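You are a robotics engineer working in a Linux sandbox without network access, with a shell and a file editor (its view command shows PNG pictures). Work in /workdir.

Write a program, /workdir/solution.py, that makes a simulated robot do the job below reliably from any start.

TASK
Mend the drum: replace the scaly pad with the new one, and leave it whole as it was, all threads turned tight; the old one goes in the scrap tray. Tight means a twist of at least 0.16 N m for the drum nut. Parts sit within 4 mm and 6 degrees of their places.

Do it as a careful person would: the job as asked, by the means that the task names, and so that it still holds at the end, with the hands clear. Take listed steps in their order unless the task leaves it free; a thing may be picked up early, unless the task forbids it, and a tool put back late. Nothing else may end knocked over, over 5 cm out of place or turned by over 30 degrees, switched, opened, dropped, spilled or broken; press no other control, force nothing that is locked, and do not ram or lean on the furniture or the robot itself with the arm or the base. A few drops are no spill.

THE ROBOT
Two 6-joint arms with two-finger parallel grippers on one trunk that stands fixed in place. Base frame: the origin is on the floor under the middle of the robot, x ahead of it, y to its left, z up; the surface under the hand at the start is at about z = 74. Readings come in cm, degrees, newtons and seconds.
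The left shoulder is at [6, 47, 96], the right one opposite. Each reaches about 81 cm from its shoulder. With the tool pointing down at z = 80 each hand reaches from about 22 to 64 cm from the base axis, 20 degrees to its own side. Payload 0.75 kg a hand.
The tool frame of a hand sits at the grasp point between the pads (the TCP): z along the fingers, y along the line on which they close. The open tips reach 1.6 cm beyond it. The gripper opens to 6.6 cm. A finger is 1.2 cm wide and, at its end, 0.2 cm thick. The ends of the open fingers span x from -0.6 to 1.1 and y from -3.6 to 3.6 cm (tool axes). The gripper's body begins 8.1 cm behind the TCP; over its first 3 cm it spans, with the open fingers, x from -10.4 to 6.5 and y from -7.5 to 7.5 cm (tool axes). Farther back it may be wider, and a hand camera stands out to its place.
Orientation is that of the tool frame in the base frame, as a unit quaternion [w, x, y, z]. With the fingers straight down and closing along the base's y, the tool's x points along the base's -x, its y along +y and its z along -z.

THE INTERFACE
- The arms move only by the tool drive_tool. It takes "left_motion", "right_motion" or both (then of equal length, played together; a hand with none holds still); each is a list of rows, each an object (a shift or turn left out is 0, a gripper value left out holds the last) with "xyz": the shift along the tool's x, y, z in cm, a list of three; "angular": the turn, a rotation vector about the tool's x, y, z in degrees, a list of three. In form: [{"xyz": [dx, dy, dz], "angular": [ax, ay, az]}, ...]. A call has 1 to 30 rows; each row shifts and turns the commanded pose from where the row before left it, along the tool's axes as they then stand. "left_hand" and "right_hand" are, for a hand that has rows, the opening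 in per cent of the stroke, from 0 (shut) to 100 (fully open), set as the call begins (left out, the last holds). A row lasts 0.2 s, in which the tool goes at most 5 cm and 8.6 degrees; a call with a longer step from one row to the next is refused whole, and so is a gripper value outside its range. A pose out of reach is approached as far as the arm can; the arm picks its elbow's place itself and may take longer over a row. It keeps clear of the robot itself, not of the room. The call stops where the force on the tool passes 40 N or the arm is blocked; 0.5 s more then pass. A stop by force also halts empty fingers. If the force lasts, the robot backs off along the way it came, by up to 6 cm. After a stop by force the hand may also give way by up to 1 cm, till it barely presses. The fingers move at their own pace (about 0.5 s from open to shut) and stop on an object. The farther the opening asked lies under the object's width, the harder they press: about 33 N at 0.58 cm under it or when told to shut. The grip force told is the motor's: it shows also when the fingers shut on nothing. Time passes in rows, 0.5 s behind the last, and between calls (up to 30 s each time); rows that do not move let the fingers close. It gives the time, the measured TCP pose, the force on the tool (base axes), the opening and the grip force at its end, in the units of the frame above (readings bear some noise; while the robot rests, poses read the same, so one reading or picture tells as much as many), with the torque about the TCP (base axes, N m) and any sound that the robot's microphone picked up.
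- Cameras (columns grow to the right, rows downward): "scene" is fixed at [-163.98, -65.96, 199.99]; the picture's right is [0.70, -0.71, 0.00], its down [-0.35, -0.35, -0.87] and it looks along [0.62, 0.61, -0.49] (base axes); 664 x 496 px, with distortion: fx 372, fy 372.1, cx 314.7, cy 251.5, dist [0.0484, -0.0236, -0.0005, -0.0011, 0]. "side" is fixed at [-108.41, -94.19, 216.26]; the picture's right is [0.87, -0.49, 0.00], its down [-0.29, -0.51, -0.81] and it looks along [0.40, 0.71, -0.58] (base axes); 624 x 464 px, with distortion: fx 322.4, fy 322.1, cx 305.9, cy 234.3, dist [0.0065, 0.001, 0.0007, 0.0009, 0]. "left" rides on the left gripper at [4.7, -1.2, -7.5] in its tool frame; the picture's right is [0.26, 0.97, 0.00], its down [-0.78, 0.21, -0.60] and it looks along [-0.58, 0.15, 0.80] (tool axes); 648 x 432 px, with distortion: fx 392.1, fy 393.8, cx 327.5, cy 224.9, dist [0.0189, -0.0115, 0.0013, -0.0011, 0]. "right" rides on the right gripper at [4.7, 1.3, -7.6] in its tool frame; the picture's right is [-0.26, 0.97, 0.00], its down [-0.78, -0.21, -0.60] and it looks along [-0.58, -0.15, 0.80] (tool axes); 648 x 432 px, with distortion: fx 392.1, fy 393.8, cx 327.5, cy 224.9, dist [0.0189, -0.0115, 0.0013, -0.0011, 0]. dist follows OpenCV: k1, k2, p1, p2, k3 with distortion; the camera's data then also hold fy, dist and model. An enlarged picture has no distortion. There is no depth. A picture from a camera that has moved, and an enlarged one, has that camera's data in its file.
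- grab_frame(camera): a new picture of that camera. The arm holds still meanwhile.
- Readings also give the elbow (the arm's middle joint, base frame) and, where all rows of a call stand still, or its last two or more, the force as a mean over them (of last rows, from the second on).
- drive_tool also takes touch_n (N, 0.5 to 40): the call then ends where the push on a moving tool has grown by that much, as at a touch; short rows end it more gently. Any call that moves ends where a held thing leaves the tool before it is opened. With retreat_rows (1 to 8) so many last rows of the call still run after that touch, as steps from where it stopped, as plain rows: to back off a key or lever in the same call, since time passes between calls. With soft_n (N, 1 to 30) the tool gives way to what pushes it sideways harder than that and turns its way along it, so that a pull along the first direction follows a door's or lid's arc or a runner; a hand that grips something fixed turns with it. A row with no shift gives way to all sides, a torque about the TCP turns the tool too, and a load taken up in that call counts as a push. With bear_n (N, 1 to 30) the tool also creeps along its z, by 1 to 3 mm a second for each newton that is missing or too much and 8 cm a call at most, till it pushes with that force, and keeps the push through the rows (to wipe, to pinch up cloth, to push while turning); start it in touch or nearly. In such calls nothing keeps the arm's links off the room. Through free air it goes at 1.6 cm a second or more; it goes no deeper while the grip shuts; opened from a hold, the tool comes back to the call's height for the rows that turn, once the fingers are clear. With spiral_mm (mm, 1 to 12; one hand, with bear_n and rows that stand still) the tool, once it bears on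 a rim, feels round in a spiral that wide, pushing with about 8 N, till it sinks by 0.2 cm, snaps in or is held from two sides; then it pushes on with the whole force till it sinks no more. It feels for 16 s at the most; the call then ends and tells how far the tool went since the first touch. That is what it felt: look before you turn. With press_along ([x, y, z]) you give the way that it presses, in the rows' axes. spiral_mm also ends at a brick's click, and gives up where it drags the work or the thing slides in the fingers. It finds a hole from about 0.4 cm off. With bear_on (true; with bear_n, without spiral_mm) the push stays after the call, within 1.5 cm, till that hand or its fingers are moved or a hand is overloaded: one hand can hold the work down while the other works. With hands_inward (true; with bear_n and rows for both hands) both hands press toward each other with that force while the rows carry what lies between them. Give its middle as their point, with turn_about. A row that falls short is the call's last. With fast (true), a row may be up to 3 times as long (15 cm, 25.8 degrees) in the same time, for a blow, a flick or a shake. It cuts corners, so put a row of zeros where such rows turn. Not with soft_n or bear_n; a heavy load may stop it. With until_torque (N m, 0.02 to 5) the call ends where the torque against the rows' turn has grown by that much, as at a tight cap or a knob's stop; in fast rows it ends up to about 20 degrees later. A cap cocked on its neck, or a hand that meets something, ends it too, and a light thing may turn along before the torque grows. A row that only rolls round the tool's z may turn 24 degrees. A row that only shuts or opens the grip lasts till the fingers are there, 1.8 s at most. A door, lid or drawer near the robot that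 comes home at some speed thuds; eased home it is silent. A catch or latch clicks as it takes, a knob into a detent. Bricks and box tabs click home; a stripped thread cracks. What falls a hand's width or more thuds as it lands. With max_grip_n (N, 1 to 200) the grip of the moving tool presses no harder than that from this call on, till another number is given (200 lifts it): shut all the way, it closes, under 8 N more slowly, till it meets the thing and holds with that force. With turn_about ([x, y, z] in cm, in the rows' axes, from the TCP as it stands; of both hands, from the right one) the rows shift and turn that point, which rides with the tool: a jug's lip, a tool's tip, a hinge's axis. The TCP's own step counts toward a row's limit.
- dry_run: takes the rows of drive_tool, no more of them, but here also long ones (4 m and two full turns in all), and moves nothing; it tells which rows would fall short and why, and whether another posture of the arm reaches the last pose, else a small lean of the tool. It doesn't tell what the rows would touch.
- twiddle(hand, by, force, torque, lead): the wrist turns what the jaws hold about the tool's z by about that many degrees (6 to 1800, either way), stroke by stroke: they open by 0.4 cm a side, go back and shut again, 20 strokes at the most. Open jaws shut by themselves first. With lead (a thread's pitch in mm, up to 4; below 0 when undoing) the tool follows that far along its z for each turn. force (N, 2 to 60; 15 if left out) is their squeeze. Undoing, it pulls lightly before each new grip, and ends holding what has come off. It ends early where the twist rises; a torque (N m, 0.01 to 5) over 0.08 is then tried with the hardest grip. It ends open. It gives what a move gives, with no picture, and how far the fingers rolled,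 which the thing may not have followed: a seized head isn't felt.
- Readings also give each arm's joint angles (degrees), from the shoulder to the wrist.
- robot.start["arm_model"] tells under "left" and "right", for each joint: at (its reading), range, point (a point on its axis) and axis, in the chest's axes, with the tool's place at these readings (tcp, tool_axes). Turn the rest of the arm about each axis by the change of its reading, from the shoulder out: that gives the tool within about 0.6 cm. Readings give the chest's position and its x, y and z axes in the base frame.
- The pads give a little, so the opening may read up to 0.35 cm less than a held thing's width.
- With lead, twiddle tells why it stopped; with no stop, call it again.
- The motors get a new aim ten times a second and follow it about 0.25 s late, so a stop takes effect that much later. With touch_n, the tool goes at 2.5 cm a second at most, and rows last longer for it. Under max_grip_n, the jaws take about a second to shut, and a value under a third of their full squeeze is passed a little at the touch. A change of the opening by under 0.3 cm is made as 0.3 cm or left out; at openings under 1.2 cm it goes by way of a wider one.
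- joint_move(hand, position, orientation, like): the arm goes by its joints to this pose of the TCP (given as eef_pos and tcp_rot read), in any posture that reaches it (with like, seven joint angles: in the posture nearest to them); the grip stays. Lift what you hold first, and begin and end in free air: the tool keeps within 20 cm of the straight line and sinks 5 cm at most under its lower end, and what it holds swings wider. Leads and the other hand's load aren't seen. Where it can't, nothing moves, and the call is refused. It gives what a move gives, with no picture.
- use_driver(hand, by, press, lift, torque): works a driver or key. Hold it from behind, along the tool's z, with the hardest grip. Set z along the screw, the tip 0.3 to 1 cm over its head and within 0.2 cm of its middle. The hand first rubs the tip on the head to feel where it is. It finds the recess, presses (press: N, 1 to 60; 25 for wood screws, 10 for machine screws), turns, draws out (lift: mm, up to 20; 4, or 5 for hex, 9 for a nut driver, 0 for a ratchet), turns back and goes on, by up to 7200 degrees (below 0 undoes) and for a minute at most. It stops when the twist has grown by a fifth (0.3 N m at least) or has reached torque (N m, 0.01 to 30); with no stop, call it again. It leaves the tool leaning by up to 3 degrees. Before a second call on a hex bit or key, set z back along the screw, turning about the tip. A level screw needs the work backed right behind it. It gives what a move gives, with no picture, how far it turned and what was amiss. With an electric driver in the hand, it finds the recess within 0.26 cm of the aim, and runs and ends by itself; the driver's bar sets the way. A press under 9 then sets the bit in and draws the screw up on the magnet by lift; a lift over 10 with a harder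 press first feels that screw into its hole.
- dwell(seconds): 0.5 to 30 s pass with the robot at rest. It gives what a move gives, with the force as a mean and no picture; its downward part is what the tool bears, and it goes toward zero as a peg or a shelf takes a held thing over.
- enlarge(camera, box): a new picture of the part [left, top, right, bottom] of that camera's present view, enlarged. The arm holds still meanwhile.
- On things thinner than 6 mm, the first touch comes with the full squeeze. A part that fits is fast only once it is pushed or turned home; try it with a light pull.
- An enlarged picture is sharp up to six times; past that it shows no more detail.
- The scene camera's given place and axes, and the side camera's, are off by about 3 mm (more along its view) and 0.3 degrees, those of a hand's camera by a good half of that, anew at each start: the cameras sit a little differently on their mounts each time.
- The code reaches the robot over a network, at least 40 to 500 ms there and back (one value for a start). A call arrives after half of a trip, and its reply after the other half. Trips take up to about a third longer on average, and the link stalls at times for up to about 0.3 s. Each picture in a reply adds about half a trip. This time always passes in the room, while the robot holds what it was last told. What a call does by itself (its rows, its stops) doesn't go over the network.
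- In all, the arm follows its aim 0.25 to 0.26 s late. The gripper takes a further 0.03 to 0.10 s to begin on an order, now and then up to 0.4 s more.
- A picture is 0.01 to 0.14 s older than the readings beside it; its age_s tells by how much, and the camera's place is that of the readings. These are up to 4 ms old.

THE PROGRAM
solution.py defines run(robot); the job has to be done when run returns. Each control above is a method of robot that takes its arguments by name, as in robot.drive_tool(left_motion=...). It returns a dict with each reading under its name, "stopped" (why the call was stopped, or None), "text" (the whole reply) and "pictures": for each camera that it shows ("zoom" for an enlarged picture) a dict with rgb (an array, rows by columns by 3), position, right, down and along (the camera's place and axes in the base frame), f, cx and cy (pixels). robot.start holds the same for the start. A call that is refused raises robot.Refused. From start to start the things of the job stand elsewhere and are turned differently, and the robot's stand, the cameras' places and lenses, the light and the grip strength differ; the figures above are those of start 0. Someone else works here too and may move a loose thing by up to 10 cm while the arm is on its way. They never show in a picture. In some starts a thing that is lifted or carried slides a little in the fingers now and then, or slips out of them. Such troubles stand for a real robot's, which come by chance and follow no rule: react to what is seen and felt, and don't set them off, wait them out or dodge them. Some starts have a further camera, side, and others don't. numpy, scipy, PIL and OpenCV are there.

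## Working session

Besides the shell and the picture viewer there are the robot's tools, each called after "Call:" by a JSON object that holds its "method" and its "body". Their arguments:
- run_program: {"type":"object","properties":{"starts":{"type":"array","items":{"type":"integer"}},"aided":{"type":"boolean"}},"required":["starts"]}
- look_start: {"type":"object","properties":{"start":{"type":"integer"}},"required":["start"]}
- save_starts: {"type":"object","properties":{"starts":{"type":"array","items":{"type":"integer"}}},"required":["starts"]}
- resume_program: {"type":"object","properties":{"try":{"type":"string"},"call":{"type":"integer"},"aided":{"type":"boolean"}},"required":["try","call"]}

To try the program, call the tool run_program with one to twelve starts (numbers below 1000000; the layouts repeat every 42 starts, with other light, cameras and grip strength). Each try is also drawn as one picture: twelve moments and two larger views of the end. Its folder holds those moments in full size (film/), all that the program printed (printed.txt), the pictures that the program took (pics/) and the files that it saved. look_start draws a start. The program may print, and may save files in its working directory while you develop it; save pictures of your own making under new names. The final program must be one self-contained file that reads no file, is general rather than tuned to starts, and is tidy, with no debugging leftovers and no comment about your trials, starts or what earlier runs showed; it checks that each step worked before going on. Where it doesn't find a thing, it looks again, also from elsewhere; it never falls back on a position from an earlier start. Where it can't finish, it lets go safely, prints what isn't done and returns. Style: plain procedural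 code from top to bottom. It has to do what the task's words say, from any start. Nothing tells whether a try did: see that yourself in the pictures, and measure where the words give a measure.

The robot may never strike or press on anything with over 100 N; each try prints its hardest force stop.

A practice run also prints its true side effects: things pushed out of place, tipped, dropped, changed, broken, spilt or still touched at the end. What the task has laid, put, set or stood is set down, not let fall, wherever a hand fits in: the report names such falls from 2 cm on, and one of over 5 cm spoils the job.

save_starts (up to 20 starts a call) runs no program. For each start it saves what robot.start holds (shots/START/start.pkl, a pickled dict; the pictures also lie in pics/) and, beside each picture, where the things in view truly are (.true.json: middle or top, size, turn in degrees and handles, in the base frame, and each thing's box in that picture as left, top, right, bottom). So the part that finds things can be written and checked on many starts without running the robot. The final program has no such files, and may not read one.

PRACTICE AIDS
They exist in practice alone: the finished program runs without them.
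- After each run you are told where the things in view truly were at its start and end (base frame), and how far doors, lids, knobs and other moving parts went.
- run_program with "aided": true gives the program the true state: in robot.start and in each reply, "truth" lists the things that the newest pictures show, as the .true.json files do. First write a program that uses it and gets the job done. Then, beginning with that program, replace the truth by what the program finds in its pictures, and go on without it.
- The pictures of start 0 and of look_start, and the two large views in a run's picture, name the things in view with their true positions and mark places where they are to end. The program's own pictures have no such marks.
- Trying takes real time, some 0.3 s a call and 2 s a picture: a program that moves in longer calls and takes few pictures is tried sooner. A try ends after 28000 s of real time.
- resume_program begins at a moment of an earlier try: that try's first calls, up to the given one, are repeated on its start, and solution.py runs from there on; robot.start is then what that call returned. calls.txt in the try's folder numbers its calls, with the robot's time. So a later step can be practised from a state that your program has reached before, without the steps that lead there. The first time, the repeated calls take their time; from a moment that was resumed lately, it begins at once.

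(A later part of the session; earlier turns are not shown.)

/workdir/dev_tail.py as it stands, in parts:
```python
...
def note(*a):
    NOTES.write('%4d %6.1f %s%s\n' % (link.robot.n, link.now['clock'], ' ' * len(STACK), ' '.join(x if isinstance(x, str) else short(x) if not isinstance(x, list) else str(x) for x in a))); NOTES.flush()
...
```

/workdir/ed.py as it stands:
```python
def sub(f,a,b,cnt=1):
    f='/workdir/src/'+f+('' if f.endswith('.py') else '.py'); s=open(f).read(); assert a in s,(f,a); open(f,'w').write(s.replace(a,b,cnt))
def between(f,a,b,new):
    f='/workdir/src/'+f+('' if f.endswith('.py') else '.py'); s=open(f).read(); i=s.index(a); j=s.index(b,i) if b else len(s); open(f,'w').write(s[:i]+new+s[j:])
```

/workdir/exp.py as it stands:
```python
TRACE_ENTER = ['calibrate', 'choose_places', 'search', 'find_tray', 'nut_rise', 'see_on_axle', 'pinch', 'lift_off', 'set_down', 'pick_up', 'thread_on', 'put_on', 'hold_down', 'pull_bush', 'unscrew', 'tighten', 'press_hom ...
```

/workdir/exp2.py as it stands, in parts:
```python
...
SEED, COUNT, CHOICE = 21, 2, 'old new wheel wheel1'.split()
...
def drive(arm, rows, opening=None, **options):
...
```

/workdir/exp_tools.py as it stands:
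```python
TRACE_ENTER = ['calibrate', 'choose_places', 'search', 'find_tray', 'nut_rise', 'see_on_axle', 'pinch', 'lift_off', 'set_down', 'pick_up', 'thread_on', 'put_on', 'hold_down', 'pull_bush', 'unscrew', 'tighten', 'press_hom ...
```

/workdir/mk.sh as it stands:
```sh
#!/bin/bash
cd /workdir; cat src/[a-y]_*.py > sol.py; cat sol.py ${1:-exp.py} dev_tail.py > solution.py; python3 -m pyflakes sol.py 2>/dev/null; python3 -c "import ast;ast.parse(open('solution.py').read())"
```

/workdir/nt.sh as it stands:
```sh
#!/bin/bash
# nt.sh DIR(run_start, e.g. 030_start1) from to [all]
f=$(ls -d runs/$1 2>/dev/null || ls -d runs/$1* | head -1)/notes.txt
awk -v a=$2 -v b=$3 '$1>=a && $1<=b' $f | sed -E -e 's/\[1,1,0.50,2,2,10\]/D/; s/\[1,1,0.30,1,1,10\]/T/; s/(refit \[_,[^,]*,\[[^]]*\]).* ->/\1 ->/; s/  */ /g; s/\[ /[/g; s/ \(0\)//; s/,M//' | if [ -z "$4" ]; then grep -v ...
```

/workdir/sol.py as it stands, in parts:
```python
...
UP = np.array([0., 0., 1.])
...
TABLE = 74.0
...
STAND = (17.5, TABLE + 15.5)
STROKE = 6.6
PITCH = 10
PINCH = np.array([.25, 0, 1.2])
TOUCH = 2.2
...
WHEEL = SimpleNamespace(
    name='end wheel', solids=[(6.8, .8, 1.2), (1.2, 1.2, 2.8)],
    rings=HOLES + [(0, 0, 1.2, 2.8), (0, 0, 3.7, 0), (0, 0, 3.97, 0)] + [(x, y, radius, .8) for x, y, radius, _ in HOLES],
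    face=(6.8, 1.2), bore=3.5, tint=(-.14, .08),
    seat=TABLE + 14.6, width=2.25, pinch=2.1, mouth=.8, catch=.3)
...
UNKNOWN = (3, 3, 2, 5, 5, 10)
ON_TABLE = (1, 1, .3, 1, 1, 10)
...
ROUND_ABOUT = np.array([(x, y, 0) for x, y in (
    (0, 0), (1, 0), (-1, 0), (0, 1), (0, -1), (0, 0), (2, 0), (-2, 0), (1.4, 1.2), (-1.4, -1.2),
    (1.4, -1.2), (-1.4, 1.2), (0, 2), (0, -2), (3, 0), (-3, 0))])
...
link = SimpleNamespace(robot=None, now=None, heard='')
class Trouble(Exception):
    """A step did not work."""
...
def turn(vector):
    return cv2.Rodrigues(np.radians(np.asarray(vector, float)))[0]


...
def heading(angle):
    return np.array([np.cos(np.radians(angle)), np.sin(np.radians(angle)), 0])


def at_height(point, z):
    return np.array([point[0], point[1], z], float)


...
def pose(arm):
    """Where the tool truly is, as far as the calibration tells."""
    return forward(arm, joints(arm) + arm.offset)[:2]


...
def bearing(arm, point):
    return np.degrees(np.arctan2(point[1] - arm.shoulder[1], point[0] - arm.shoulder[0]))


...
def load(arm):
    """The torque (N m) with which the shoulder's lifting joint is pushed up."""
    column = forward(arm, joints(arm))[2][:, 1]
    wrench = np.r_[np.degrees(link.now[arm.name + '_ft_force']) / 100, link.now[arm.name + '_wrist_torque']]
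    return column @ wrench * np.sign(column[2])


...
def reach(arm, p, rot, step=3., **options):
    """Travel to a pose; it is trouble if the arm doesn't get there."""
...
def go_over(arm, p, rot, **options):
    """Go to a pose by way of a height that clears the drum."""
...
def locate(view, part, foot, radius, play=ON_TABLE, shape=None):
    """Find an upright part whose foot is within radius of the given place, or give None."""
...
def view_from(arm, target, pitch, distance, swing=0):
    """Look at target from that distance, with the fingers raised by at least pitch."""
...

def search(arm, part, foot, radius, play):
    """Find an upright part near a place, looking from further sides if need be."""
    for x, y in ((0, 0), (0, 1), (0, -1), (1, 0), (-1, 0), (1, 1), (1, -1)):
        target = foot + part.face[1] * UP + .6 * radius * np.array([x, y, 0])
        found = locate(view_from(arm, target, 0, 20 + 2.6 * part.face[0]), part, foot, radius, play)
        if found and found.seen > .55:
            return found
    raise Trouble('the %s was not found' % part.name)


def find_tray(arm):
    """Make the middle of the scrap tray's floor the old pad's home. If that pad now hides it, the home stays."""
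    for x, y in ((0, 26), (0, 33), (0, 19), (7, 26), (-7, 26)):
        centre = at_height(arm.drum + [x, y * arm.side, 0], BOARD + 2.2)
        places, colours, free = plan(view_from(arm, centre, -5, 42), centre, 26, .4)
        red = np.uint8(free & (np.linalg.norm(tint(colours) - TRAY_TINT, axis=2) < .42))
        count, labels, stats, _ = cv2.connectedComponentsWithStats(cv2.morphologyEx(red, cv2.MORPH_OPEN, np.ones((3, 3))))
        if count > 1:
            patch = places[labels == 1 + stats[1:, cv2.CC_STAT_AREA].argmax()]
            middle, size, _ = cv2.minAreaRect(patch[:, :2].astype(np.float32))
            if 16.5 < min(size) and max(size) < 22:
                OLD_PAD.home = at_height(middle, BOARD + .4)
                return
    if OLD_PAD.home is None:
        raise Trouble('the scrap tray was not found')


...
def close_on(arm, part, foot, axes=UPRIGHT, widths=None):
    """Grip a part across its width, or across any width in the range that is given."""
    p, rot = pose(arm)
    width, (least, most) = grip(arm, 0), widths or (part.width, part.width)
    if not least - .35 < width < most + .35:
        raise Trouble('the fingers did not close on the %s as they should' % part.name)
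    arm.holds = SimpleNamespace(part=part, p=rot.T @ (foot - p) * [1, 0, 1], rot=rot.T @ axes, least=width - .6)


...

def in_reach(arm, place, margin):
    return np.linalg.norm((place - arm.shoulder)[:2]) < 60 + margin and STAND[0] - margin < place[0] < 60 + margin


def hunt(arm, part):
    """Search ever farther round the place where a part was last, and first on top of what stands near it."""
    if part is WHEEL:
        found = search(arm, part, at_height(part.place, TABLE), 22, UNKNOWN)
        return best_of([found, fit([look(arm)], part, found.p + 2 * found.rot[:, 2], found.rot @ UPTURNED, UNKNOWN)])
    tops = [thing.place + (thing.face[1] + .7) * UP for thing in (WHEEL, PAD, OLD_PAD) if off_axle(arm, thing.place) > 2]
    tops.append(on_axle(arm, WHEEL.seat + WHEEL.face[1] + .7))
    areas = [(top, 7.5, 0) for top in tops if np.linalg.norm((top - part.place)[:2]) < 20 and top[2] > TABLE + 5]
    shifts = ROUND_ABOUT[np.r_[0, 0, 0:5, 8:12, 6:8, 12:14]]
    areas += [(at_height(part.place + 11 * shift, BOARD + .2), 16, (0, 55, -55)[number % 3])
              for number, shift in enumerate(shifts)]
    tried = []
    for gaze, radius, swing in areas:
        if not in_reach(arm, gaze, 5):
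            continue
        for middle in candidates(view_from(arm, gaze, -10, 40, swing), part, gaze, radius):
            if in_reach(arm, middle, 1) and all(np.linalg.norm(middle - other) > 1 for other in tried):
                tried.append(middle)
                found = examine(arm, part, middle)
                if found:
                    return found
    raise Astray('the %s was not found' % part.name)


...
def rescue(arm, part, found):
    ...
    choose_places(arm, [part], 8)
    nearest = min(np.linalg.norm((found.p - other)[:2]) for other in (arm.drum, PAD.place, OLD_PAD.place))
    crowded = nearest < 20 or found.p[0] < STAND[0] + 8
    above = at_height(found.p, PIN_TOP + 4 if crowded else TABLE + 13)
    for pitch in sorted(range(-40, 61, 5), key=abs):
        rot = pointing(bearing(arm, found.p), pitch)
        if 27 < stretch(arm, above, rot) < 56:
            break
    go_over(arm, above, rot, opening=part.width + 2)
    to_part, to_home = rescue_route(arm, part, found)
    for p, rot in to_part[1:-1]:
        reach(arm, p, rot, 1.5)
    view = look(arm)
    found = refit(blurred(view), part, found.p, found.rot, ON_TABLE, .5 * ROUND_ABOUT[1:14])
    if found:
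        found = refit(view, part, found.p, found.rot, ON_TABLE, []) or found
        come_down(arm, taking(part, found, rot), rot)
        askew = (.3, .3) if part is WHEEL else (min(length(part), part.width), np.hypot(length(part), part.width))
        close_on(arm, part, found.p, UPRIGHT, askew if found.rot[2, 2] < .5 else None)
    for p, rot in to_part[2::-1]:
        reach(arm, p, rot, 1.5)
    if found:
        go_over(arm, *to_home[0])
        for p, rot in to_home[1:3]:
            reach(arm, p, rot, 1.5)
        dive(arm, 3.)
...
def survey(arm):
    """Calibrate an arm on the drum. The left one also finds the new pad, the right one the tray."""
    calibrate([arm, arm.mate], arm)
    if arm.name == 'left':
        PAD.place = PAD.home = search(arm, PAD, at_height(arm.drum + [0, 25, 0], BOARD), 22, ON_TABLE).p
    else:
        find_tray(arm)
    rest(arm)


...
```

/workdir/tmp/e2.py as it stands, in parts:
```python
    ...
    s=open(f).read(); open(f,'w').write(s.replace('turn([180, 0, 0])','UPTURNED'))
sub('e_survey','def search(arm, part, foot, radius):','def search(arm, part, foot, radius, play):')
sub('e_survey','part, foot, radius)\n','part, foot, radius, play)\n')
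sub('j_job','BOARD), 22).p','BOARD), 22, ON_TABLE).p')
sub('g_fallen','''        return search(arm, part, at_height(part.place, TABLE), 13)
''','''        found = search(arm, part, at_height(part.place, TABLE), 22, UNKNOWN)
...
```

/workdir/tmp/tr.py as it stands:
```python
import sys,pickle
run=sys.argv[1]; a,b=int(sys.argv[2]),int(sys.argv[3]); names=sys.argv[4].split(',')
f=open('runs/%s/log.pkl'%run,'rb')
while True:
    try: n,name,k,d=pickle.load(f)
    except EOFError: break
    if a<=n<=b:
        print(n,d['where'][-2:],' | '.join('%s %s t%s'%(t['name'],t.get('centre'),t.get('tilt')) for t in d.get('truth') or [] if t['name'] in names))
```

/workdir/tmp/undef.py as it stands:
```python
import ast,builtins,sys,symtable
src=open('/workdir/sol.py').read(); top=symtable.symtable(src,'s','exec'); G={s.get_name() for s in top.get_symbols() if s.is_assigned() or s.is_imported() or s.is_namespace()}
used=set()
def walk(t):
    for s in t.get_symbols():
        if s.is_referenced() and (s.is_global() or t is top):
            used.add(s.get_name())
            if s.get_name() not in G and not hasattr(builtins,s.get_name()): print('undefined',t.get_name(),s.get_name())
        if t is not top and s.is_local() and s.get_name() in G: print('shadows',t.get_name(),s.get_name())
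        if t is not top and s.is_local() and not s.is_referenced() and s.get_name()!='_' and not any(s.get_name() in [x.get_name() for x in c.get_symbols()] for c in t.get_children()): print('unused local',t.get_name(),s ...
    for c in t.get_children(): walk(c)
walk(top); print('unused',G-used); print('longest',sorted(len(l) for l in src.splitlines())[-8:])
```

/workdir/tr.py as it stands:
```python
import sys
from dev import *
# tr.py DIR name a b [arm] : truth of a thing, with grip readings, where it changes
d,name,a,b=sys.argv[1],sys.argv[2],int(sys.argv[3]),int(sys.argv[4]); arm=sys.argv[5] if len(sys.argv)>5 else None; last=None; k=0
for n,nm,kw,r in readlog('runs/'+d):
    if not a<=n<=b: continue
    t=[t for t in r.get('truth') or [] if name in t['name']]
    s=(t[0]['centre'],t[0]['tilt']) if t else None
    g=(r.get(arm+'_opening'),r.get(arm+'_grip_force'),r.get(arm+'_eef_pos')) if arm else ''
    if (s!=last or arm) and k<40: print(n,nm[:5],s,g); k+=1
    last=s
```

```bash
cd /workdir; ./nt.sh 067_start172 690 786 all | grep -v " > " | cut -c1-160 | head -50; echo; for d in runs/06[036]_* runs/059_*; do python3 - $d <<'E'
import sys,re
t=open(sys.argv[1]+'/notes.txt').read().split('\n'); out=[]; n=None
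for l in t:
    if '> thread_on' in l: n=0
    elif n is not None and ' dive ' in l: n+=1
    elif n is not None and ('thread_on  ->' in l or 'x thread_on' in l): out.append(n); n=None
print(sys.argv[1][-3:],''.join(str(x) if x<10 else '*' for x in out),end='; ')
E
done
```

```text
 690 1048.8 roll [left,3.50,0.12] -> True (1) j5 130 twist 0.30 load 2.8 [36.41 3.85 94.13]
 691 1049.7 roll [left,3.50,0.12] -> True (1) j5 133 twist 0.33 load 2.2 [36.38 3.85 94.12]
 691 1049.7 turn_tight -> True (4) 
 692 1052.0 grip [left,4.38] -> 4.40 (1) 0.10
 693 1053.9 roll [left,-133.27] -> True (1) j5 2 twist -0.04 load 0.7 [36.35 3.84 94.13]
 694 1055.5 travel [left,[36.3 3.8 98.67],1.50] -> True (1) miss [-0.12 0.05 0.06] [0. 0.4 1.2]
 695 1056.4 travel [left,[36.18 3.86 100.34],3.00] -> True (1) miss [-0. -0.01 -0. ] [-0.3 -0.2 0.1]
 696 1057.5 travel [left,[33.58 6.91 100.34],3.00] -> True (1) miss [0.14 0.09 0.14] [0.3 -0.4 -0.1]
 697 1057.5 locate [_,end wheel,[36.3 3.8 88.67],2,D,_] -> <[36.36 3.82 88.69] t[0.1 -0. ] seen 0.80 sup 0.97> end wheel [36.5, 4.0, 90.0] t0
 697 1057.5 nut_rise -> 0.01 (3) 
 697 1057.5 tighten -> None (126) 
 698 1059.0 travel [left,[33.72 7. 102. ],3.00] -> True (1) miss [-0.05 0.05 -0.06] [-0.3 -0.2 -0.1]
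 699 1062.9 travel [left,[31.94 54.46 102. ],3.00] -> True (1) miss [-0.17 -0.4 -0.54] [-1.8 0.6 -0.1]
 700 1065.0 travel [left,[31.94 54.46 80.53],3.00] -> True (1) miss [-0.05 0.11 0.27] [-0. 0.1 -0.3]
 701 1065.0 locate [_,axle bush,[33.57 55.05 74.19],3] -> <[33.54 55.04 74.26] t[-0.7 -0.2] seen 1.00 sup 0.98> axle bush [33.4, 55.3, 74.9] t0
 702 1066.8 travel [left,[33.57 55.05 77.98],1.50] -> True (1) miss [0.11 0.15 -0.07] [0.3 -0.1 0.3]
 702 1066.8 settle [left,[33.57 55.05 77.98],0.20,0.50,3] -> None miss [0.11 0.15 -0.07] [0.3 -0.1 0.3]
 702 1066.8 hover -> None (1) 
 703 1066.8 refit [_,axle bush,[33.54 55.04 74.26] -> <[33.55 55.04 74.23] t[-0.7 -0. ] seen 1.00 sup 0.98> axle bush [33.4, 55.3, 74.9] t0
 706 1071.3 settle [left,[33.57 55.05 76.48],0.08,0.12,8,2.20] -> None (3) miss [-0.02 -0.01 -0.07] [0. 0.2 0. ]
 707 1072.8 grip [left,0] -> 1.56 (1) 32.80
 707 1072.8 pinch -> None (4) 
 708 1074.8 travel [left,[33.58 55.05 80.41],1.00] -> True (1) miss [0.32 0.04 0.29] [0.3 -1.1 -0.6]
 709 1074.8 refit [_,axle bush,[33.89 55.09 78.55] -> <[34.04 55.13 78.49] t[-1. -0.2] seen 0.47 sup 0.86> axle bush [33.9, 55.4, 79.3] t1
 709 1074.8 see_held [left,_] -> None [0.24 0. 2.2 ] [-9.2 0.1]
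 709 1074.8 pick_up -> None (12) 
 710 1077.5 travel [left,[33.9 55.09 102. ],3.00] -> True (1) miss [-0.11 -0.05 -0.08] [-0. 0.3 -0.2]
 711 1082.0 travel [left,[36.23 3.89 101.38],3.00] -> True (1) miss [0.34 0.09 -1.07] [1.3 0.2 0.2]
 712 1082.0 refit [_,axle bush,[36.64 3.94 98.1 ] -> <[36.62 3.95 98.11] t[0.3 -1.4] seen 0.46 sup 0.94> axle bush [36.8, 4.1, 99.0] t1
 712 1082.0 see_held [left,_] -> None [0.26 0. 2.19] [-9.2 0.2]
 712 1082.0 locate [_,end wheel,[36.3 3.8 88.67],1.50,D,_] -> <[36.29 3.85 88.63] t[0.2 -0.1] seen 0.43 sup 0.94> end wheel [36.5, 4.0, 90.0] t0
 713 1083.6 travel [left,[36.25 3.92 98.83],1.00] -> True (1) miss [0.16 0.1 -0.14] [0.8 0.2 -0.1]
 714 1084.7 settle [left,[36.25 3.92 98.23],0.05,0.20,8] -> None (1) miss [0.03 0.02 0.14] [0.1 0. -0.2]
 721 1092.6 dive [left,1.14] -> False (7) [36.18 3.84 97.79] load 2.2
 726 1098.4 ease [left,0.54] -> None (5) [36.02 3.86 98.59] load 0.1
 728 1101.0 settle [left,[36.33 3.81 98.23],0.05,0.20,8] -> None (2) miss [-0.05 -0.01 -0.19] [0. -0.1 -0.4]
 732 1105.6 dive [left,0.81] -> False (4) [36.37 3.71 97.8 ] load 2.7
 737 1111.3 ease [left,0.53] -> None (5) [36.35 3.64 98.5 ] load 0.1
 739 1114.0 settle [left,[36.17 4.04 98.23],0.05,0.20,8] -> None (2) miss [-0.01 -0.01 0.09] [0.2 -0.1 -0.4]
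 749 1125.3 dive [left,1.09] -> False (10) [36.32 3.75 97.73] load 4.9
 756 1133.2 ease [left,0.59] -> None (7) [36.18 3.81 98.86] load -0.6
 760 1138.8 settle [left,[36.36 4. 98.23],0.05,0.20,8] -> None (4) miss [-0.02 0.01 0.07] [0.3 -0.1 -0.4]
 769 1149.0 dive [left,1.07] -> False (9) [36.63 3.84 97.88] load 2.6
 774 1154.6 ease [left,0.45] -> None (5) [36.64 3.83 98.52] load -0.0
 777 1158.6 settle [left,[36.13 3.84 98.23],0.05,0.20,8] -> None (3) miss [0.01 -0. 0.13] [0.1 -0.3 -0.4]
 785 1167.8 dive [left,1.13] -> False (8) [36.34 3.72 97.77] load 3.1

100 1111; 101 1112; 102 1121; 103 1111; 104 1111; 105 1121; 106 1111; 107 1121; 108 ; 109 1113; 110 1111; 111 1121; 112 ; 113 11; 114 11011; 115 1111; 116 1111; 117 1111; 118 1111; 119 10126; 120 10111; 121 1114; 122 1111; 123 1115; 147 1111; 148 1113; 149 1121; 150 01111; 151 1111; 152 1122; 153 1212; 154 1121; 155 1111; 156 1111; 157 11013; 158 1121; t88 1114; t89 1121; t90 1111; t91 1121; t92 1111; t93 1121; t94 1212; t95 11111; t96 1211; t97 1121; t98 17011; t99 11016; 
```

```bash
cd /workdir; ./nt.sh 067_start163 250 275 | cut -c1-170 | head -20; echo ...; a=$(grep "x hunt" runs/067_start163/notes.txt | head -1 | awk '{print $1}'); ./nt.sh 067_start163 $((a-20)) $a | cut -c1-170 | head -30; echo $a; python3 tmp/tr.py 067_start163 250 600 "end wheel" | uniq -f1 | head -8
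```

```text
 250 396.0 INJECT wheel1
 251 396.9 x travel Trouble('the end wheel slipped out of the fingers')
 251 396.9 x set_down Trouble('the end wheel slipped out of the fingers')
 251 396.9 x park Trouble('the end wheel slipped out of the fingers')
 252 397.9 free_hand -> None (1) 
 256 403.0 choose_places -> None (4) 
 258 406.8 locate [_,end wheel,[43.5 15.74 74. ],22,[3,3,2,5,5,10]] -> None end wheel [42.0, 6.9, 93.5] t47
 260 409.6 locate [_,end wheel,[43.5 15.74 74. ],22,[3,3,2,5,5,10]] -> <[65.98 26.31 72.46] t[1.4 -0.3] seen 1.00 sup 0.63> end wheel [42.0, 6.9, 93.5] t47
 260 409.6 search -> <[65.98 26.31 72.46] t[1.4 -0.3] seen 1.00 sup 0.63> (4) 
 261 409.6 hunt -> <[65.98 26.31 72.46] t[1.4 -0.3] seen 1.00 sup 0.63> (5) 
 265 414.9 choose_places -> None (4) 
 267 420.0 x rescue Astray('the end wheel lies where it cannot be gripped')
 267 420.0 x pick_up Astray('the end wheel lies where it cannot be gripped')
 267 420.0 park -> None (15) 
 271 427.3 locate_pad [_,scaly pad] -> <[41.52 3.89 77.33] t[0. -0.2] seen 1.00 sup 0.80> scaly pad [41.5, 4.1, 83.4] t0
 271 427.3 see_pad -> None (2) 
 273 434.0 find_tray -> None (2) 
...
 392 612.4 locate [_,end wheel,[65.98 26.31 74. ],22,[3,3,2,5,5,10]] -> None end wheel [33.5, 16.5, 76.6] t180
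 394 615.0 locate [_,end wheel,[65.98 26.31 74. ],22,[3,3,2,5,5,10]] -> None end wheel [33.5, 16.5, 76.6] t180
 397 619.2 locate [_,end wheel,[65.98 26.31 74. ],22,[3,3,2,5,5,10]] -> None end wheel [33.5, 16.5, 76.6] t180
 401 624.3 locate [_,end wheel,[65.98 26.31 74. ],22,[3,3,2,5,5,10]] -> None end wheel [33.5, 16.5, 76.6] t180
 404 628.5 locate [_,end wheel,[65.98 26.31 74. ],22,[3,3,2,5,5,10]] -> None end wheel [33.5, 16.5, 76.6] t180
 407 633.2 locate [_,end wheel,[65.98 26.31 74. ],22,[3,3,2,5,5,10]] -> None end wheel [33.5, 16.5, 76.6] t180
 411 638.7 locate [_,end wheel,[65.98 26.31 74. ],22,[3,3,2,5,5,10]] -> None end wheel [33.5, 16.5, 76.6] t180
 411 638.7 x search Trouble('the end wheel was not found')
 411 638.7 x hunt Trouble('the end wheel was not found')
 411 638.7 x pick_up Trouble('the end wheel was not found')
 411 638.7 x put_back Trouble('the end wheel was not found')
411
250 ['set_down', 'travel'] end wheel [42.0, 6.9, 93.5] t47
252 ['free_hand', 'travel'] end wheel [42.0, 6.9, 93.5] t47
253 ['choose_places', 'travel'] end wheel [42.0, 6.9, 93.5] t47
254 ['park', 'choose_places'] end wheel [42.0, 6.9, 93.5] t47
255 ['choose_places', 'travel'] end wheel [42.0, 6.9, 93.5] t47
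256 ['park', 'choose_places'] end wheel [42.0, 6.9, 93.5] t47
257 ['search', 'travel'] end wheel [42.0, 6.9, 93.5] t47
258 ['hunt', 'search'] end wheel [42.0, 6.9, 93.5] t47Exception ignored on flushing sys.stdout:
BrokenPipeError: [Errno 32] Broken pipe
```

```bash
cd /workdir; ./nt.sh 067_start169 416 900 | grep -v "locate\|refit\|ease\|choose_places\|see_held\| grip " | cut -c1-150 | head -70; python3 tmp/tr.py 067_start169 416 900 "end wheel" 2>/dev/null| uniq -f3 | awk '{print $1,$(NF-3),$(NF-2),$(NF-1),$NF}' | uniq -f1 | tr '\n' ';' | cut -c1-2500
```

```text
 416 647.8 INJECT wheel
 417 648.7 x travel Trouble('the end wheel slipped out of the fingers')
 417 648.7 x thread_on Trouble('the end wheel slipped out of the fingers')
 417 648.7 x put_on Trouble('the end wheel slipped out of the fingers')
 417 648.7 x put_back Trouble('the end wheel slipped out of the fingers')
 418 649.7 free_hand -> None (1) 
 424 654.6 see_on_axle -> None (6) 
 426 656.9 search -> <[41.47 -18.54 77.39] t[0. 6.7] seen 0.95 sup 0.77> (2) 
 427 656.9 hunt -> <[41.5 -18.3 79.35] t[-0. -6.8] seen 0.96 sup 0.84> (3) 
 446 692.2 !! ['heard: thud', 'stopped in row 9 (right hand): the held thing left the tool; the commanded pose is now the measured one']
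 446 695.4 x travel Trouble('the end wheel came loose in the fingers')
 446 695.4 x rescue Trouble('the end wheel came loose in the fingers')
 446 695.4 x pick_up Trouble('the end wheel came loose in the fingers')
 446 695.4 x put_back Trouble('the end wheel came loose in the fingers')
 449 699.1 !! ['right hand out of reach, approached as far as the arm can: row 4 (row 4: the arm is stretched; short by 0.6 cm and 0.0 degrees)']
 449 700.7 travel [right,[49.56 -59.85 102. ],3.00] -> False (1) miss [6.94 -2.08 -2.81] [-7.3 -24.4 0.1]
 449 700.7 x set_down OutOfReach('the right arm could not get to [50. -60. 102.]')
 449 700.7 x free_hand OutOfReach('the right arm could not get to [50. -60. 102.]')
 457 711.9 dive [right,2.50] -> False (4) [49.45 -59.73 75.56] load 5.3
 461 717.7 set_down -> None (11) 
 463 722.7 free_hand -> None (14) 
 467 727.7 search -> <[49.51 -45.7 75.56] t[16.4 -12.7] seen 0.74 sup 0.80> (4) 
 468 727.7 hunt -> <[50.11 -46.15 77.43] t[-16.5 12.8] seen 0.74 sup 0.85> (5) 
 520 804.0 dive [right,3.00] -> True (21) [40.54 -57.68 80.02] load 0.5
 524 814.2 rescue -> None (56) 
 533 825.7 search -> <[49.62 -45.37 75.58] t[16.5 -12.5] seen 0.79 sup 0.71> (9) 
 534 825.7 hunt -> <[50.19 -45.79 77.43] t[-16.6 12.4] seen 0.84 sup 0.85> (10) 
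 586 901.2 dive [right,3.00] -> True (22) [40.56 -57.67 79.83] load 0.1
 590 911.4 rescue -> None (56) 
 599 923.2 search -> <[49.83 -45.12 75.58] t[16.3 -12.7] seen 0.79 sup 0.73> (9) 
 600 923.2 hunt -> <[50.38 -45.56 77.41] t[-16.4 12.8] seen 0.86 sup 0.84> (10) 
 654 1001.2 dive [right,3.00] -> True (22) [40.47 -57.51 79.76] load 0.5
 658 1011.6 rescue -> None (58) 
 667 1023.7 search -> <[50.02 -44.79 75.61] t[20.2 -5.5] seen 0.80 sup 0.68> (9) 
 668 1023.7 hunt -> <[50.7 -44.96 77.46] t[-20.4 5.3] seen 0.85 sup 0.83> (10) 
 719 1099.2 dive [right,3.00] -> True (22) [40.51 -57.6 79.92] load 0.4
 723 1109.6 rescue -> None (55) 
 732 1121.6 search -> <[50.18 -44.42 75.65] t[19.4 -5. ] seen 0.80 sup 0.60> (9) 
 733 1121.6 hunt -> <[50.94 -44.62 77.34] t[-19.8 6.1] seen 0.83 sup 0.86> (10) 
 758 1158.5 !! ['heard: thud', 'stopped in row 3 (right hand): the held thing left the tool; the commanded pose is now the measured one']
 758 1159.8 x travel Trouble('the end wheel came loose in the fingers')
 758 1159.8 x rescue Trouble('the end wheel came loose in the fingers')
 758 1159.8 x pick_up Trouble('the end wheel came loose in the fingers')
 758 1159.8 x put_back Trouble('the end wheel came loose in the fingers')
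 761 1166.2 x set_down OutOfReach('the right arm could not get to [50. -60. 102.]')
 761 1166.2 x free_hand OutOfReach('the right arm could not get to [50. -60. 102.]')
 766 1173.4 dive [right,2.50] -> False (1) [49.91 -59.92 75.55] load 2.2
 771 1180.0 set_down -> None (9) 
 773 1185.0 free_hand -> None (12) 
 784 1199.5 search -> <[33.85 -50.39 74.72] t[0.6 -0.1] seen 0.84 sup 0.79> (11) 
 785 1199.5 hunt -> <[33.94 -50.4 76.67] t[-0.3 -0.3] seen 0.89 sup 0.94> (12) 
 828 1264.4 dive [right,3.00] -> True (22) [42.12 -58.57 79.81] load 0.7
 833 1275.7 rescue -> None (48) 
 836 1279.8 search -> <[50.97 -55.32 74.02] t[0.1 0.1] seen 1.00 sup 0.97> (3) 
 837 1279.8 hunt -> <[50.97 -55.32 74.02] t[0.1 0.1] seen 1.00 sup 0.97> (4) 
 841 1286.6 hover -> None (1) 
 845 1291.3 pinch -> None (3) 
 847 1293.3 pick_up -> None (74) 
 862 1315.4 dive [right,1.12] -> True (6) [36.6 -6.05 97.88] load -0.6
 862 1315.4 thread_on -> None (15) 
 870 1325.6 slide -> False (5) 
 881 1338.6 slide -> True (2) 
 884 1342.0 dive [right,1.50] -> False (3) [36.78 -6.09 92.39] load 4.1
 884 1342.0 put_on -> None (37) 
 891 1350.0 see_on_axle -> <[36.75 -6.15 88.67] t[-0.1 0.2] seen 0.62 sup 0.91> (3) 
 891 1350.0 put_back -> None (118) 
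 897 1360.0 hover -> None (1) 
416 [41.2, -18.3, 78.0] t173;441 [41.2, -18.4, 78.0] t173;442 [44.2, -22.3, 82.9] t173;443 [44.3, -22.1, 97.7] t173;444 [44.4, -21.0, 97.9] t133;445 [44.5, -20.9, 100.2] t133;446 [49.7, -45.5, 76.2] t159;487 [49.8, -45.4, 76.2] t159;489 [49.8, -45.3, 76.2] t159;490 [49.7, -45.2, 76.2] t159;491 [49.9, -45.2, 76.3] t158;492 [49.9, -45.3, 76.2] t159;551 [49.9, -45.2, 76.2] t159;552 [50.0, -45.2, 76.2] t159;553 [50.1, -45.1, 76.2] t159;556 [50.1, -45.0, 76.2] t159;618 [50.2, -44.8, 76.2] t159;623 [50.2, -44.6, 76.2] t159;685 [50.4, -44.3, 76.2] t159;686 [50.5, -44.3, 76.2] t159;689 [50.6, -44.3, 76.2] t159;750 [50.8, -44.1, 76.2] t159;751 [51.1, -44.1, 75.6] t168;752 [51.1, -44.1, 75.6] t167;753 [51.1, -44.0, 75.6] t167;755 [50.5, -44.2, 75.6] t166;756 [50.4, -49.6, 79.3] t175;757 [50.7, -49.3, 97.0] t175;758 [37.7, -50.7, 78.2] t140;759 [33.9, -50.2, 75.4] t180;798 [33.9, -50.3, 75.4] t180;799 [33.3, -55.4, 80.5] t180;800 [33.4, -55.2, 97.8] t179;801 [34.0, -54.3, 98.0] t138;802 [34.0, -54.2, 99.8] t137;803 [49.8, -64.5, 98.7] t143;804 [49.7, -64.3, 82.7] t142;805 [55.0, -59.2, 84.6] t69;806 [47.8, -57.9, 82.6] t69;807 [47.7, -57.9, 82.5] t69;809 [47.6, -57.9, 82.5] t69;810 [47.7, -58.0, 82.4] t69;811 [47.5, -57.9, 82.3] t69;812 [47.5, -57.9, 82.2] t69;813 [47.5, -57.9, 82.1] t69;814 [47.5, -57.8, 81.9] t69;815 [47.4, -57.7, 81.6] t69;816 [47.3, -57.7, 81.4] t69;817 [47.2, -57.6, 81.2] t69;818 [47.2, -57.6, 81.0] t69;819 [47.1, -57.5, 80.7] t68;820 [47.0, -57.4, 80.6] t68;821 [47.0, -57.4, 80.5] t68;823 [46.9, -57.4, 80.5] t67;824 [46.8, -57.3, 80.4] t66;825 [46.8, -57.4, 80.3] t65;826 [46.7, -57.4, 80.1] t60;827 [46.6, -57.4, 80.0] t58;828 [46.6, -57.3, 79.7] t53;829 [46.6, -57.3, 79.7] t52;830 [50.9, -55.0, 75.4] t0;845 [51.0, -55.0, 75.4] t0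;846 [51.0, -55.3, 79.4] t0;848 [50.8, -55.4, 100.0] t0;849 [36.3, -5.7, 99.3] t1;850 [36.3, -5.6, 99.4] t1;851 [36.7, -6.2, 97.2] t0;852 [36.3, -6.0, 96.6] t1;853 [36.5, -5.9, 96.5] t0;854 [36.4, -6.1, 96.5] t0;855 [36.5, -6.1, 96.7] t0;856 [36.5, -6.0, 96.7] t0;857 [36.5, -5.9, 96.5] t0;858 [36.4, -5.9, 96.5] t0;859 [36.4, -6.0, 96.5] t0;860 [36.4, -5.9, 96.4] t0;861 [36.4, -6.0, 96.1] t0;862 [36.3, -6.0, 95.5] t1;863 [36.6, -6.0, 95.8] t0;864 [36.6, -5.9, 95.5] t0;865 [36.3, -6.0, 95.4] t0;866 [36.5, -6.0, 94.4] t0;867 [36.4, -6.0, 92.9] t0;868 [36.5, -5.9, 92.4] t0;871 [36.4, -6.1, 90.7] t2;873 [36.3, -6.1, 90.7] t2;874 [36.4, -6.1, 91.0] t1;875 [36.4, -6.0, 91.6] t0;876 [36.3, -6.1, 91.8] t1;877 [36.3, -6.1, 92.2] 
```

```bash
cd /workdir; for r in 067_start169 067_start165; do ./nt.sh $r 416 840 all | grep -B3 -A1 "grip \[[a-z]*,0\]" | grep "refit\|grip\|settle" | cut -c1-150; echo; done; python3 - <<'E'
import pickle
for run,a,b in (('067_start169',440,448),('067_start169',750,760),('067_start169',797,806),('067_start169',490,496)):
    f=open('runs/%s/log.pkl'%run,'rb')
    while True:
        try: n,name,k,d=pickle.load(f)
        except EOFError: break
        if a<=n<=b: print(n,d.get('right_opening'),d.get('right_grip_force'),end=' | ')
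    print()
E
```

```text
 437 677.1 refit [_,end wheel,[41.5 -18.3 79.35] -> <[41.4 -18.3 79.45] t[-0.1 -6.6] seen 0.69 sup 0.83> end wheel [41.2, -18.3, 78.0] t173
 437 677.1 refit [_,end wheel,[41.4 -18.3 79.45] -> <[41.4 -18.3 79.44] t[-0.2 -6.6] seen 0.72 sup 0.94> end wheel [41.2, -18.3, 78.0] t173
 440 681.5 settle [right,[45. -16.7 79.88],0.08,0.12,8,2.20] -> None (3) miss [0. 0.02 0.03] [-0.1 0.4 -0.3]
 441 683.0 grip [right,0] -> 0.41 (1) 33.30
 484 751.2 refit [_,end wheel,[50.13 -46.04 77.64] -> <[50.13 -46.05 77.65] t[-15.8 12.6] seen 0.65 sup 0.88> end wheel [49.7, -45.5, 76.2] t159
 487 756.0 settle [right,[53.69 -46.74 77.4 ],0.08,0.12,8,2.20] -> None (3) miss [0.1 -0.27 0.27] [0.2 -0.2 -0.1]
 491 761.2 grip [right,0] -> 0.00 (1) 25.90
 550 848.8 refit [_,end wheel,[50.32 -45.74 77.6 ] -> <[50.32 -45.76 77.6 ] t[-16. 12.4] seen 0.64 sup 0.88> end wheel [49.9, -45.3, 76.2] t159
 552 852.2 settle [right,[53.88 -46.41 77.35],0.08,0.12,8,2.20] -> None (2) miss [0.09 -0.31 0.37] [-0.1 -0.4 -0.4]
 556 857.3 grip [right,0] -> 0.00 (1) 22.20
 616 946.3 refit [_,end wheel,[50.5 -45.46 77.63] -> <[50.51 -45.48 77.63] t[-15.8 12.8] seen 0.66 sup 0.89> end wheel [50.1, -45.0, 76.2] t159
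 619 951.1 settle [right,[54.09 -46.11 77.4 ],0.08,0.12,8,2.20] -> None (3) miss [0.11 -0.23 0.27] [0.1 -0.2 -0.3]
 624 957.2 grip [right,0] -> 0.00 (1) 25.70
 684 1048.0 refit [_,end wheel,[50.74 -44.91 77.61] -> <[50.75 -44.92 77.61] t[-19.9 5.4] seen 0.63 sup 0.89> end wheel [50.2, -44.6, 76.2] t159
 685 1050.3 settle [right,[54.17 -45.61 77.11],0.08,0.12,8,2.20] -> None (1) miss [0.22 -0.46 0.59] [-0.2 -0.5 -0. ]
 689 1055.2 grip [right,0] -> 0.00 (1) 25.50
 749 1145.2 refit [_,end wheel,[51.1 -44.58 77.57] -> <[51.11 -44.58 77.57] t[-19.3 6. ] seen 0.64 sup 0.90> end wheel [50.6, -44.3, 76.2] t159
 751 1148.7 settle [right,[54.56 -45.23 77.11],0.08,0.12,8,2.20] -> None (2) miss [0.1 -0.4 0.23] [0.2 0. -0.5]
 755 1153.7 grip [right,0] -> 0.17 (1) 32.70
 794 1213.9 refit [_,end wheel,[33.94 -50.4 76.67] -> <[33.78 -50.28 76.82] t[-0.3 -0. ] seen 0.68 sup 0.77> end wheel [33.9, -50.2, 75.4] t180
 794 1213.9 refit [_,end wheel,[33.78 -50.28 76.82] -> <[33.78 -50.26 76.82] t[-0.2 -0.1] seen 0.70 sup 0.93> end wheel [33.9, -50.2, 75.4] t180
 797 1218.3 settle [right,[37.46 -51.71 77.53],0.08,0.12,8,2.20] -> None (3) miss [0.02 -0.04 -0.03] [-0.2 0. -0.5]
 798 1219.8 grip [right,0] -> 0.20 (1) 33.40

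 436 794.0 refit [_,end wheel,[40.51 14.11 78. ] -> <[40.12 13.97 77.88] t[-3.7 -5.9] seen 0.52 sup 0.92> end wheel [40.2, 13.8, 76.7] t173
 436 794.0 refit [_,end wheel,[40.12 13.97 77.88] -> <[40.11 13.96 77.89] t[-3.7 -5.9] seen 0.53 sup 0.96> end wheel [40.2, 13.8, 76.7] t173
 439 799.8 settle [left,[38.01 17.31 78.52],0.08,0.12,8,2.20] -> None (3) miss [0. -0.01 -0.03] [0.4 0.1 0.3]
 440 801.6 grip [left,0] -> 0.33 (1) 32.60
 490 891.4 refit [_,end wheel,[47.19 61.07 73.77] -> <[47.26 61.04 73.71] t[0.6 -0.2] seen 0.77 sup 0.89> end wheel [46.9, 61.2, 75.4] t0
 496 901.5 settle [left,[47.22 61.08 77.1 ],0.08,0.12,8,2.20] -> None (6) miss [0.08 -0.01 0.09] [-0.3 -0.5 0.5]
 497 903.3 grip [left,0] -> 2.21 (1) 33.00
 525 952.6 refit [_,end wheel,[39.44 23.54 78.09] -> <[38.89 23.5 77.76] t[-0.4 0.5] seen 0.58 sup 0.90> end wheel [39.0, 23.5, 76.6] t180
 525 952.6 refit [_,end wheel,[38.89 23.5 77.76] -> <[38.9 23.5 77.77] t[-0.6 0.4] seen 0.58 sup 0.98> end wheel [39.0, 23.5, 76.6] t180
 528 958.4 settle [left,[36.33 26.51 78.54],0.08,0.12,8,2.20] -> None (3) miss [0. 0.02 -0.01] [0.2 0.4 0.1]
 529 960.2 grip [left,0] -> 0.40 (1) 33.00
 576 1045.1 refit [_,end wheel,[47.88 61.65 73.7 ] -> <[47.87 61.57 73.77] t[0.6 -0.2] seen 0.72 sup 0.92> end wheel [47.5, 61.8, 75.4] t0
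 582 1055.8 settle [left,[47.92 61.66 77.02],0.08,0.12,8,2.20] -> None (6) miss [-0.04 0.04 -0.03] [0.1 -0.2 -0.3]
 583 1057.6 grip [left,0] -> 2.28 (1) 33.00
 619 1116.6 refit [_,thrust collar,[38.29 49.85 73.74] -> <[38.23 49.75 73.71] t[-0.6 -0.6] seen 1.00 sup 0.85> thrust collar [37.9, 49.9, 74.5] t0
 623 1124.1 settle [left,[38.33 49.85 75.72],0.08,0.12,8,2.20] -> None (4) miss [0.03 0.03 0. ] [-0. -0.2 0.2]
 624 1125.9 grip [left,0] -> 2.05 (1) 33.00
 665 1192.7 refit [_,drum nut,[36.18 60.48 73.59] -> <[36.25 60.45 73.58] t[-1.9 0.5] seen 1.00 sup 0.70> drum nut [35.7, 60.4, 74.7] t0
 668 1198.8 settle [left,[36.22 60.5 75.67],0.08,0.12,8,2.20] -> None (3) miss [0. 0.03 0.01] [0.2 -0.3 -0.2]
 669 1200.6 grip [left,0] -> 2.71 (1) 33.20
 727 1290.9 settle [left,[36.65 4.17 94.75],0.12,0.20,6] -> None (6) miss [0. 0.07 -0.09] [-0. 0.1 -0.3]
 728 1292.7 grip [left,0] -> 2.87 (1) 32.70
 732 1300.3 grip [left,4.38] -> 4.36 (1) 0.00
 735 1307.0 settle [left,[36.65 4.17 94.66],0.12,0.20,6] -> None (2) miss [-0.02 -0. 0.13] [-0. -0. 0.4]
 736 1308.8 grip [left,0] -> 2.87 (1) 32.90
 740 1316.4 grip [left,4.38] -> 4.36 (1) 0.00
 741 1319.8 settle [left,[36.65 4.17 94.57],0.12,0.20,6] -> None miss [-0.07 0.01 -0.08] [0.4 0.2 -0. ]
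 742 1321.6 grip [left,0] -> 2.87 (1) 33.50
 746 1329.1 grip [left,4.38] -> 4.36 (1) 0.10
 751 1339.0 settle [left,[36.65 4.17 94.47],0.12,0.20,6] -> None (4) miss [-0.05 -0.02 0.06] [0.1 -0.1 -0.4]
 752 1340.8 grip [left,0] -> 2.84 (1) 33.10
 756 1348.6 grip [left,4.38] -> 4.42 (1) 0.00
 758 1353.5 settle [left,[36.65 4.17 94.38],0.12,0.20,6] -> None (1) miss [0.06 0.02 -0.05] [0.2 -0.3 0.7]
 759 1355.3 grip [left,0] -> 2.71 (1) 32.50
 778 1383.0 grip [left,4.38] -> 4.39 (1) 0.10
 780 1388.0 settle [left,[36.65 4.17 94.29],0.12,0.20,6] -> None (1) miss [-0.09 -0.06 0.16] [0.1 -0.2 0.4]
 781 1389.8 grip [left,0] -> 2.71 (1) 33.30
 800 1417.9 grip [left,4.38] -> 4.39 (1) 0.00
 801 1421.3 settle [left,[36.65 4.17 94.19],0.12,0.20,6] -> None miss [0.01 -0.1 0.04] [0.3 -0.1 0. ]
 802 1423.1 grip [left,0] -> 2.71 (1) 33.10
 821 1450.6 grip [left,4.38] -> 4.39 (1) 0.00
 822 1454.0 settle [left,[36.65 4.17 94.1 ],0.12,0.20,6] -> None miss [-0.08 -0. -0.07] [0.7 0.2 0. ]
 823 1455.9 grip [left,0] -> 2.71 (1) 32.90

440 4.28 0.0 | 441 0.41 33.3 | 442 0.37 33.6 | 443 0.37 33.5 | 444 0.37 32.8 | 445 0.37 33.7 | 446 0.0 21.1 | 447 0.0 21.0 | 448 0.0 20.8 | 
750 4.28 0.2 | 751 4.28 0.4 | 752 4.28 0.1 | 753 4.28 0.0 | 754 4.28 0.0 | 755 0.17 32.7 | 756 0.2 33.2 | 757 0.2 33.2 | 758 0.0 25.8 | 759 0.0 26.0 | 760 0.0 25.8 | 
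797 4.28 0.2 | 798 0.2 33.4 | 799 0.2 33.0 | 800 0.2 33.2 | 801 0.2 32.5 | 802 0.2 33.1 | 803 0.2 33.3 | 804 0.2 32.9 | 805 0.2 33.0 | 806 0.2 33.2 | 
490 4.28 0.1 | 491 0.0 25.9 | 492 0.0 26.2 | 493 0.0 25.8 | 494 0.0 25.7 | 495 0.0 25.9 | 496 0.0 25.7 | 
```

```bash
cd /workdir; python3 - <<'E'
from ed import *
sub('f_parts',"""    if not least - .35 < width < most + .35:""","""    if not max(least - .35, EMPTY) < width < most + .35:""")
sub('f_parts',"""rot=rot.T @ axes, least=width - .6)""","""rot=rot.T @ axes,
                                least=max(width - .6, EMPTY))""")
sub('a_head',"""STROKE = 6.6
""","""STROKE = 6.6
EMPTY = .08
""")
between('e_survey',"def search(","def find_tray",'''def in_reach(arm, place, margin):
    return np.linalg.norm((place - arm.shoulder)[:2]) < 60 + margin and STAND[0] - margin < place[0] < 60 + margin


def search(arm, part, foot, play):
    """Find a large, upright part, looking ever farther round the place where it should be."""
    for centre in foot + 13 * ROUND_ABOUT[np.r_[0, 3, 4, 1, 2, 8:14]]:
        if in_reach(arm, centre, 5):
            view = view_from(arm, centre + part.face[1] * UP, 0, 20 + 2.6 * part.face[0])
            found = locate(view, part, centre, 22, play)
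            if found and found.seen > .55 and found.p[2] > TABLE - 1 and in_reach(arm, found.p, 1):
                return found
    raise Trouble('the %s was not found' % part.name)


''')
between('g_fallen',"def in_reach(","def hunt(","")
sub('g_fallen',"search(arm, part, at_height(part.place, TABLE), 22, UNKNOWN)","search(arm, part, at_height(part.place, TABLE), UNKNOWN)")
sub('j_job',"BOARD), 22, ON_TABLE).p","BOARD), ON_TABLE).p")
sub('g_fallen',"""    go_over(arm, above, rot, opening=part.width + 2)
""","""    by_ring = part is WHEEL and found.rot[2, 2] < 0
    go_over(arm, above, rot, opening=2.3 if by_ring else part.width + 2)
""")
sub('g_fallen',"""askew = (.3, .3) if part is WHEEL else""","""askew = (.3, .3) if by_ring else""")
E
grep -n "search(" src/*.py; ./mk.sh; python3 tmp/undef.py | grep undefined; python3 - <<'E'
import pickle,glob
# depth of the new pad's first sighting in recent runs
import re
for d in sorted(glob.glob('runs/06[3-7]_*')):
    for l in open(d+'/notes.txt'):
        if ' search  ->' in l:
            print(re.search(r'<\[([^\]]*)\]',l).group(1).split()[-1],end=' '); break
E
```

```text
src/e_survey.py:55:def search(arm, part, foot, play):
src/g_fallen.py:101:        found = search(arm, part, at_height(part.place, TABLE), UNKNOWN)
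src/j_job.py:93:        PAD.place = PAD.home = search(arm, PAD, at_height(arm.drum + [0, 25, 0], BOARD), ON_TABLE).p
75.1 75.09 75.17 75.24 75.23 75.3 75.28 75.13 75.13 75.15 75.18 74.95 75.18 75.07 75.15 75.21 75.23 75.26 75.23 75.17 75.06 75.13 75.23 74.97 75.09 75.09 75.21 75.27 75.28 75.17 75.22 75.14 75.29 75.11 75.19 75.27 75.18 75.14 75.24 75.1 75.18 75.15 75.21 75.1 75.09 75.17 75.15 75.23 75.25 75.18 75.11 75.15 75.2 75.32 74.98 75.24 75.26 75.12 75.18 75.13 
```

```bash
cd /workdir; python3 - <<'E'
from ed import *
sub('e_survey',"found.p[2] > TABLE - 1 and in_reach(arm, found.p, 1):","found.p[2] > TABLE - 1.3:")
E
cat > inj4.py <<'E'
# drop the wheel from the top of the vertical lift at its parking place, swinging the hand so that it tends to turn over
_thread_on = thread_on
def thread_on(arm):
    if arm.holds.part is WHEEL and getattr(link, 'flips', 0) < COUNT:
        link.flips = getattr(link, 'flips', 0) + 1
        rng = np.random.default_rng(int(link.robot.start['pictures']['scene']['rgb'].sum()) + SEED + link.flips)
        p, rot = pose(arm)
        yaw = bearing(arm, p)
        reach(arm, at_height(p, 90), rot)
        up = turn(rng.uniform(-14, 14) * heading(yaw + 90)) @ turn(rng.uniform(-8, 8) * heading(yaw)) @ rot
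        reach(arm, at_height(p, rng.uniform(88, 100)), up)
        M, H = arm.name + '_motion', arm.name + '_hand'
        link.robot.drive_tool(**{M: [{}] * 4, H: 55.})
        link.now = link.robot.drive_tool(**{M: [{}] * 4, H: 0., 'max_grip_n': 200})
        t = link.robot.truth.get(WHEEL.name, {})
        print('INJECT wheel call', link.robot.n, t.get('centre'), t.get('tilt')); note('INJECT wheel')
        drive(arm, [{}])
    return _thread_on(arm)
E
(head -1 exp.py; echo "SEED, COUNT = 1, 3"; cat inj4.py) > exp2.py; ./mk.sh exp2.py; cat mkexp.py; grep -n "put_back \[" runs/066_start148/notes.txt runs/066_start158/notes.txt runs/066_start154/notes.txt runs/066_start147/notes.txt | grep wheel
```

```text
"""mkexp.py RUN CALL body.py : experiment that restores arms and parts as of that call"""
import sys,subprocess
from lib import *
run,c,body=sys.argv[1],int(sys.argv[2]),sys.argv[3]
src=subprocess.run(['python3','state.py',run,str(c)],capture_output=True,text=True).stdout
L=readlog('runs/'+run); T={}; first={}
for n,name,k,r in L:
    if n<=c:
        for t in r.get('truth') or []:
            if 'centre' in t: T[t['name']]=t; first.setdefault(t['name'],t)
ax=first['scaly pad']['centre']
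s='def setup(robot):\n    left, right = restore(robot); left.mate, right.mate = right, left\n    worker = min((left, right), key=lambda arm: np.linalg.norm(arm.drum - arm.shoulder))\n'
for v,p in (('WHEEL',WHEEL),('COLLAR',COLLAR),('NUT',NUT),('BUSH',BUSH),('PAD',PAD),('OLD_PAD',OLD_PAD)):
    t=T.get(p.name); pl=[t['centre'][0],t['centre'][1],t['foot_top_z'][0]] if t else [ax[0],ax[1],p.seat]
    s+='    %s.place = %s.home = np.array(%r, float); %s.fallen = %s.missed = False; %s.axes = UPRIGHT\n'%(v,v,pl,v,v,v)
s+='    return left, right, worker\n'
open('exp1.py','w').write(open('exp_tools.py').read()+src+s+open(body).read()); print(s)
print(subprocess.run(['./mk.sh','exp1.py'],capture_output=True,text=True))
runs/066_start148/notes.txt:426: 359  512.5 > put_back [right,end wheel]
runs/066_start158/notes.txt:426: 355  502.4 > put_back [right,end wheel]
runs/066_start154/notes.txt:425: 387  678.0 > put_back [right,end wheel]
runs/066_start147/notes.txt:427: 351  497.1 > put_back [left,end wheel]
```

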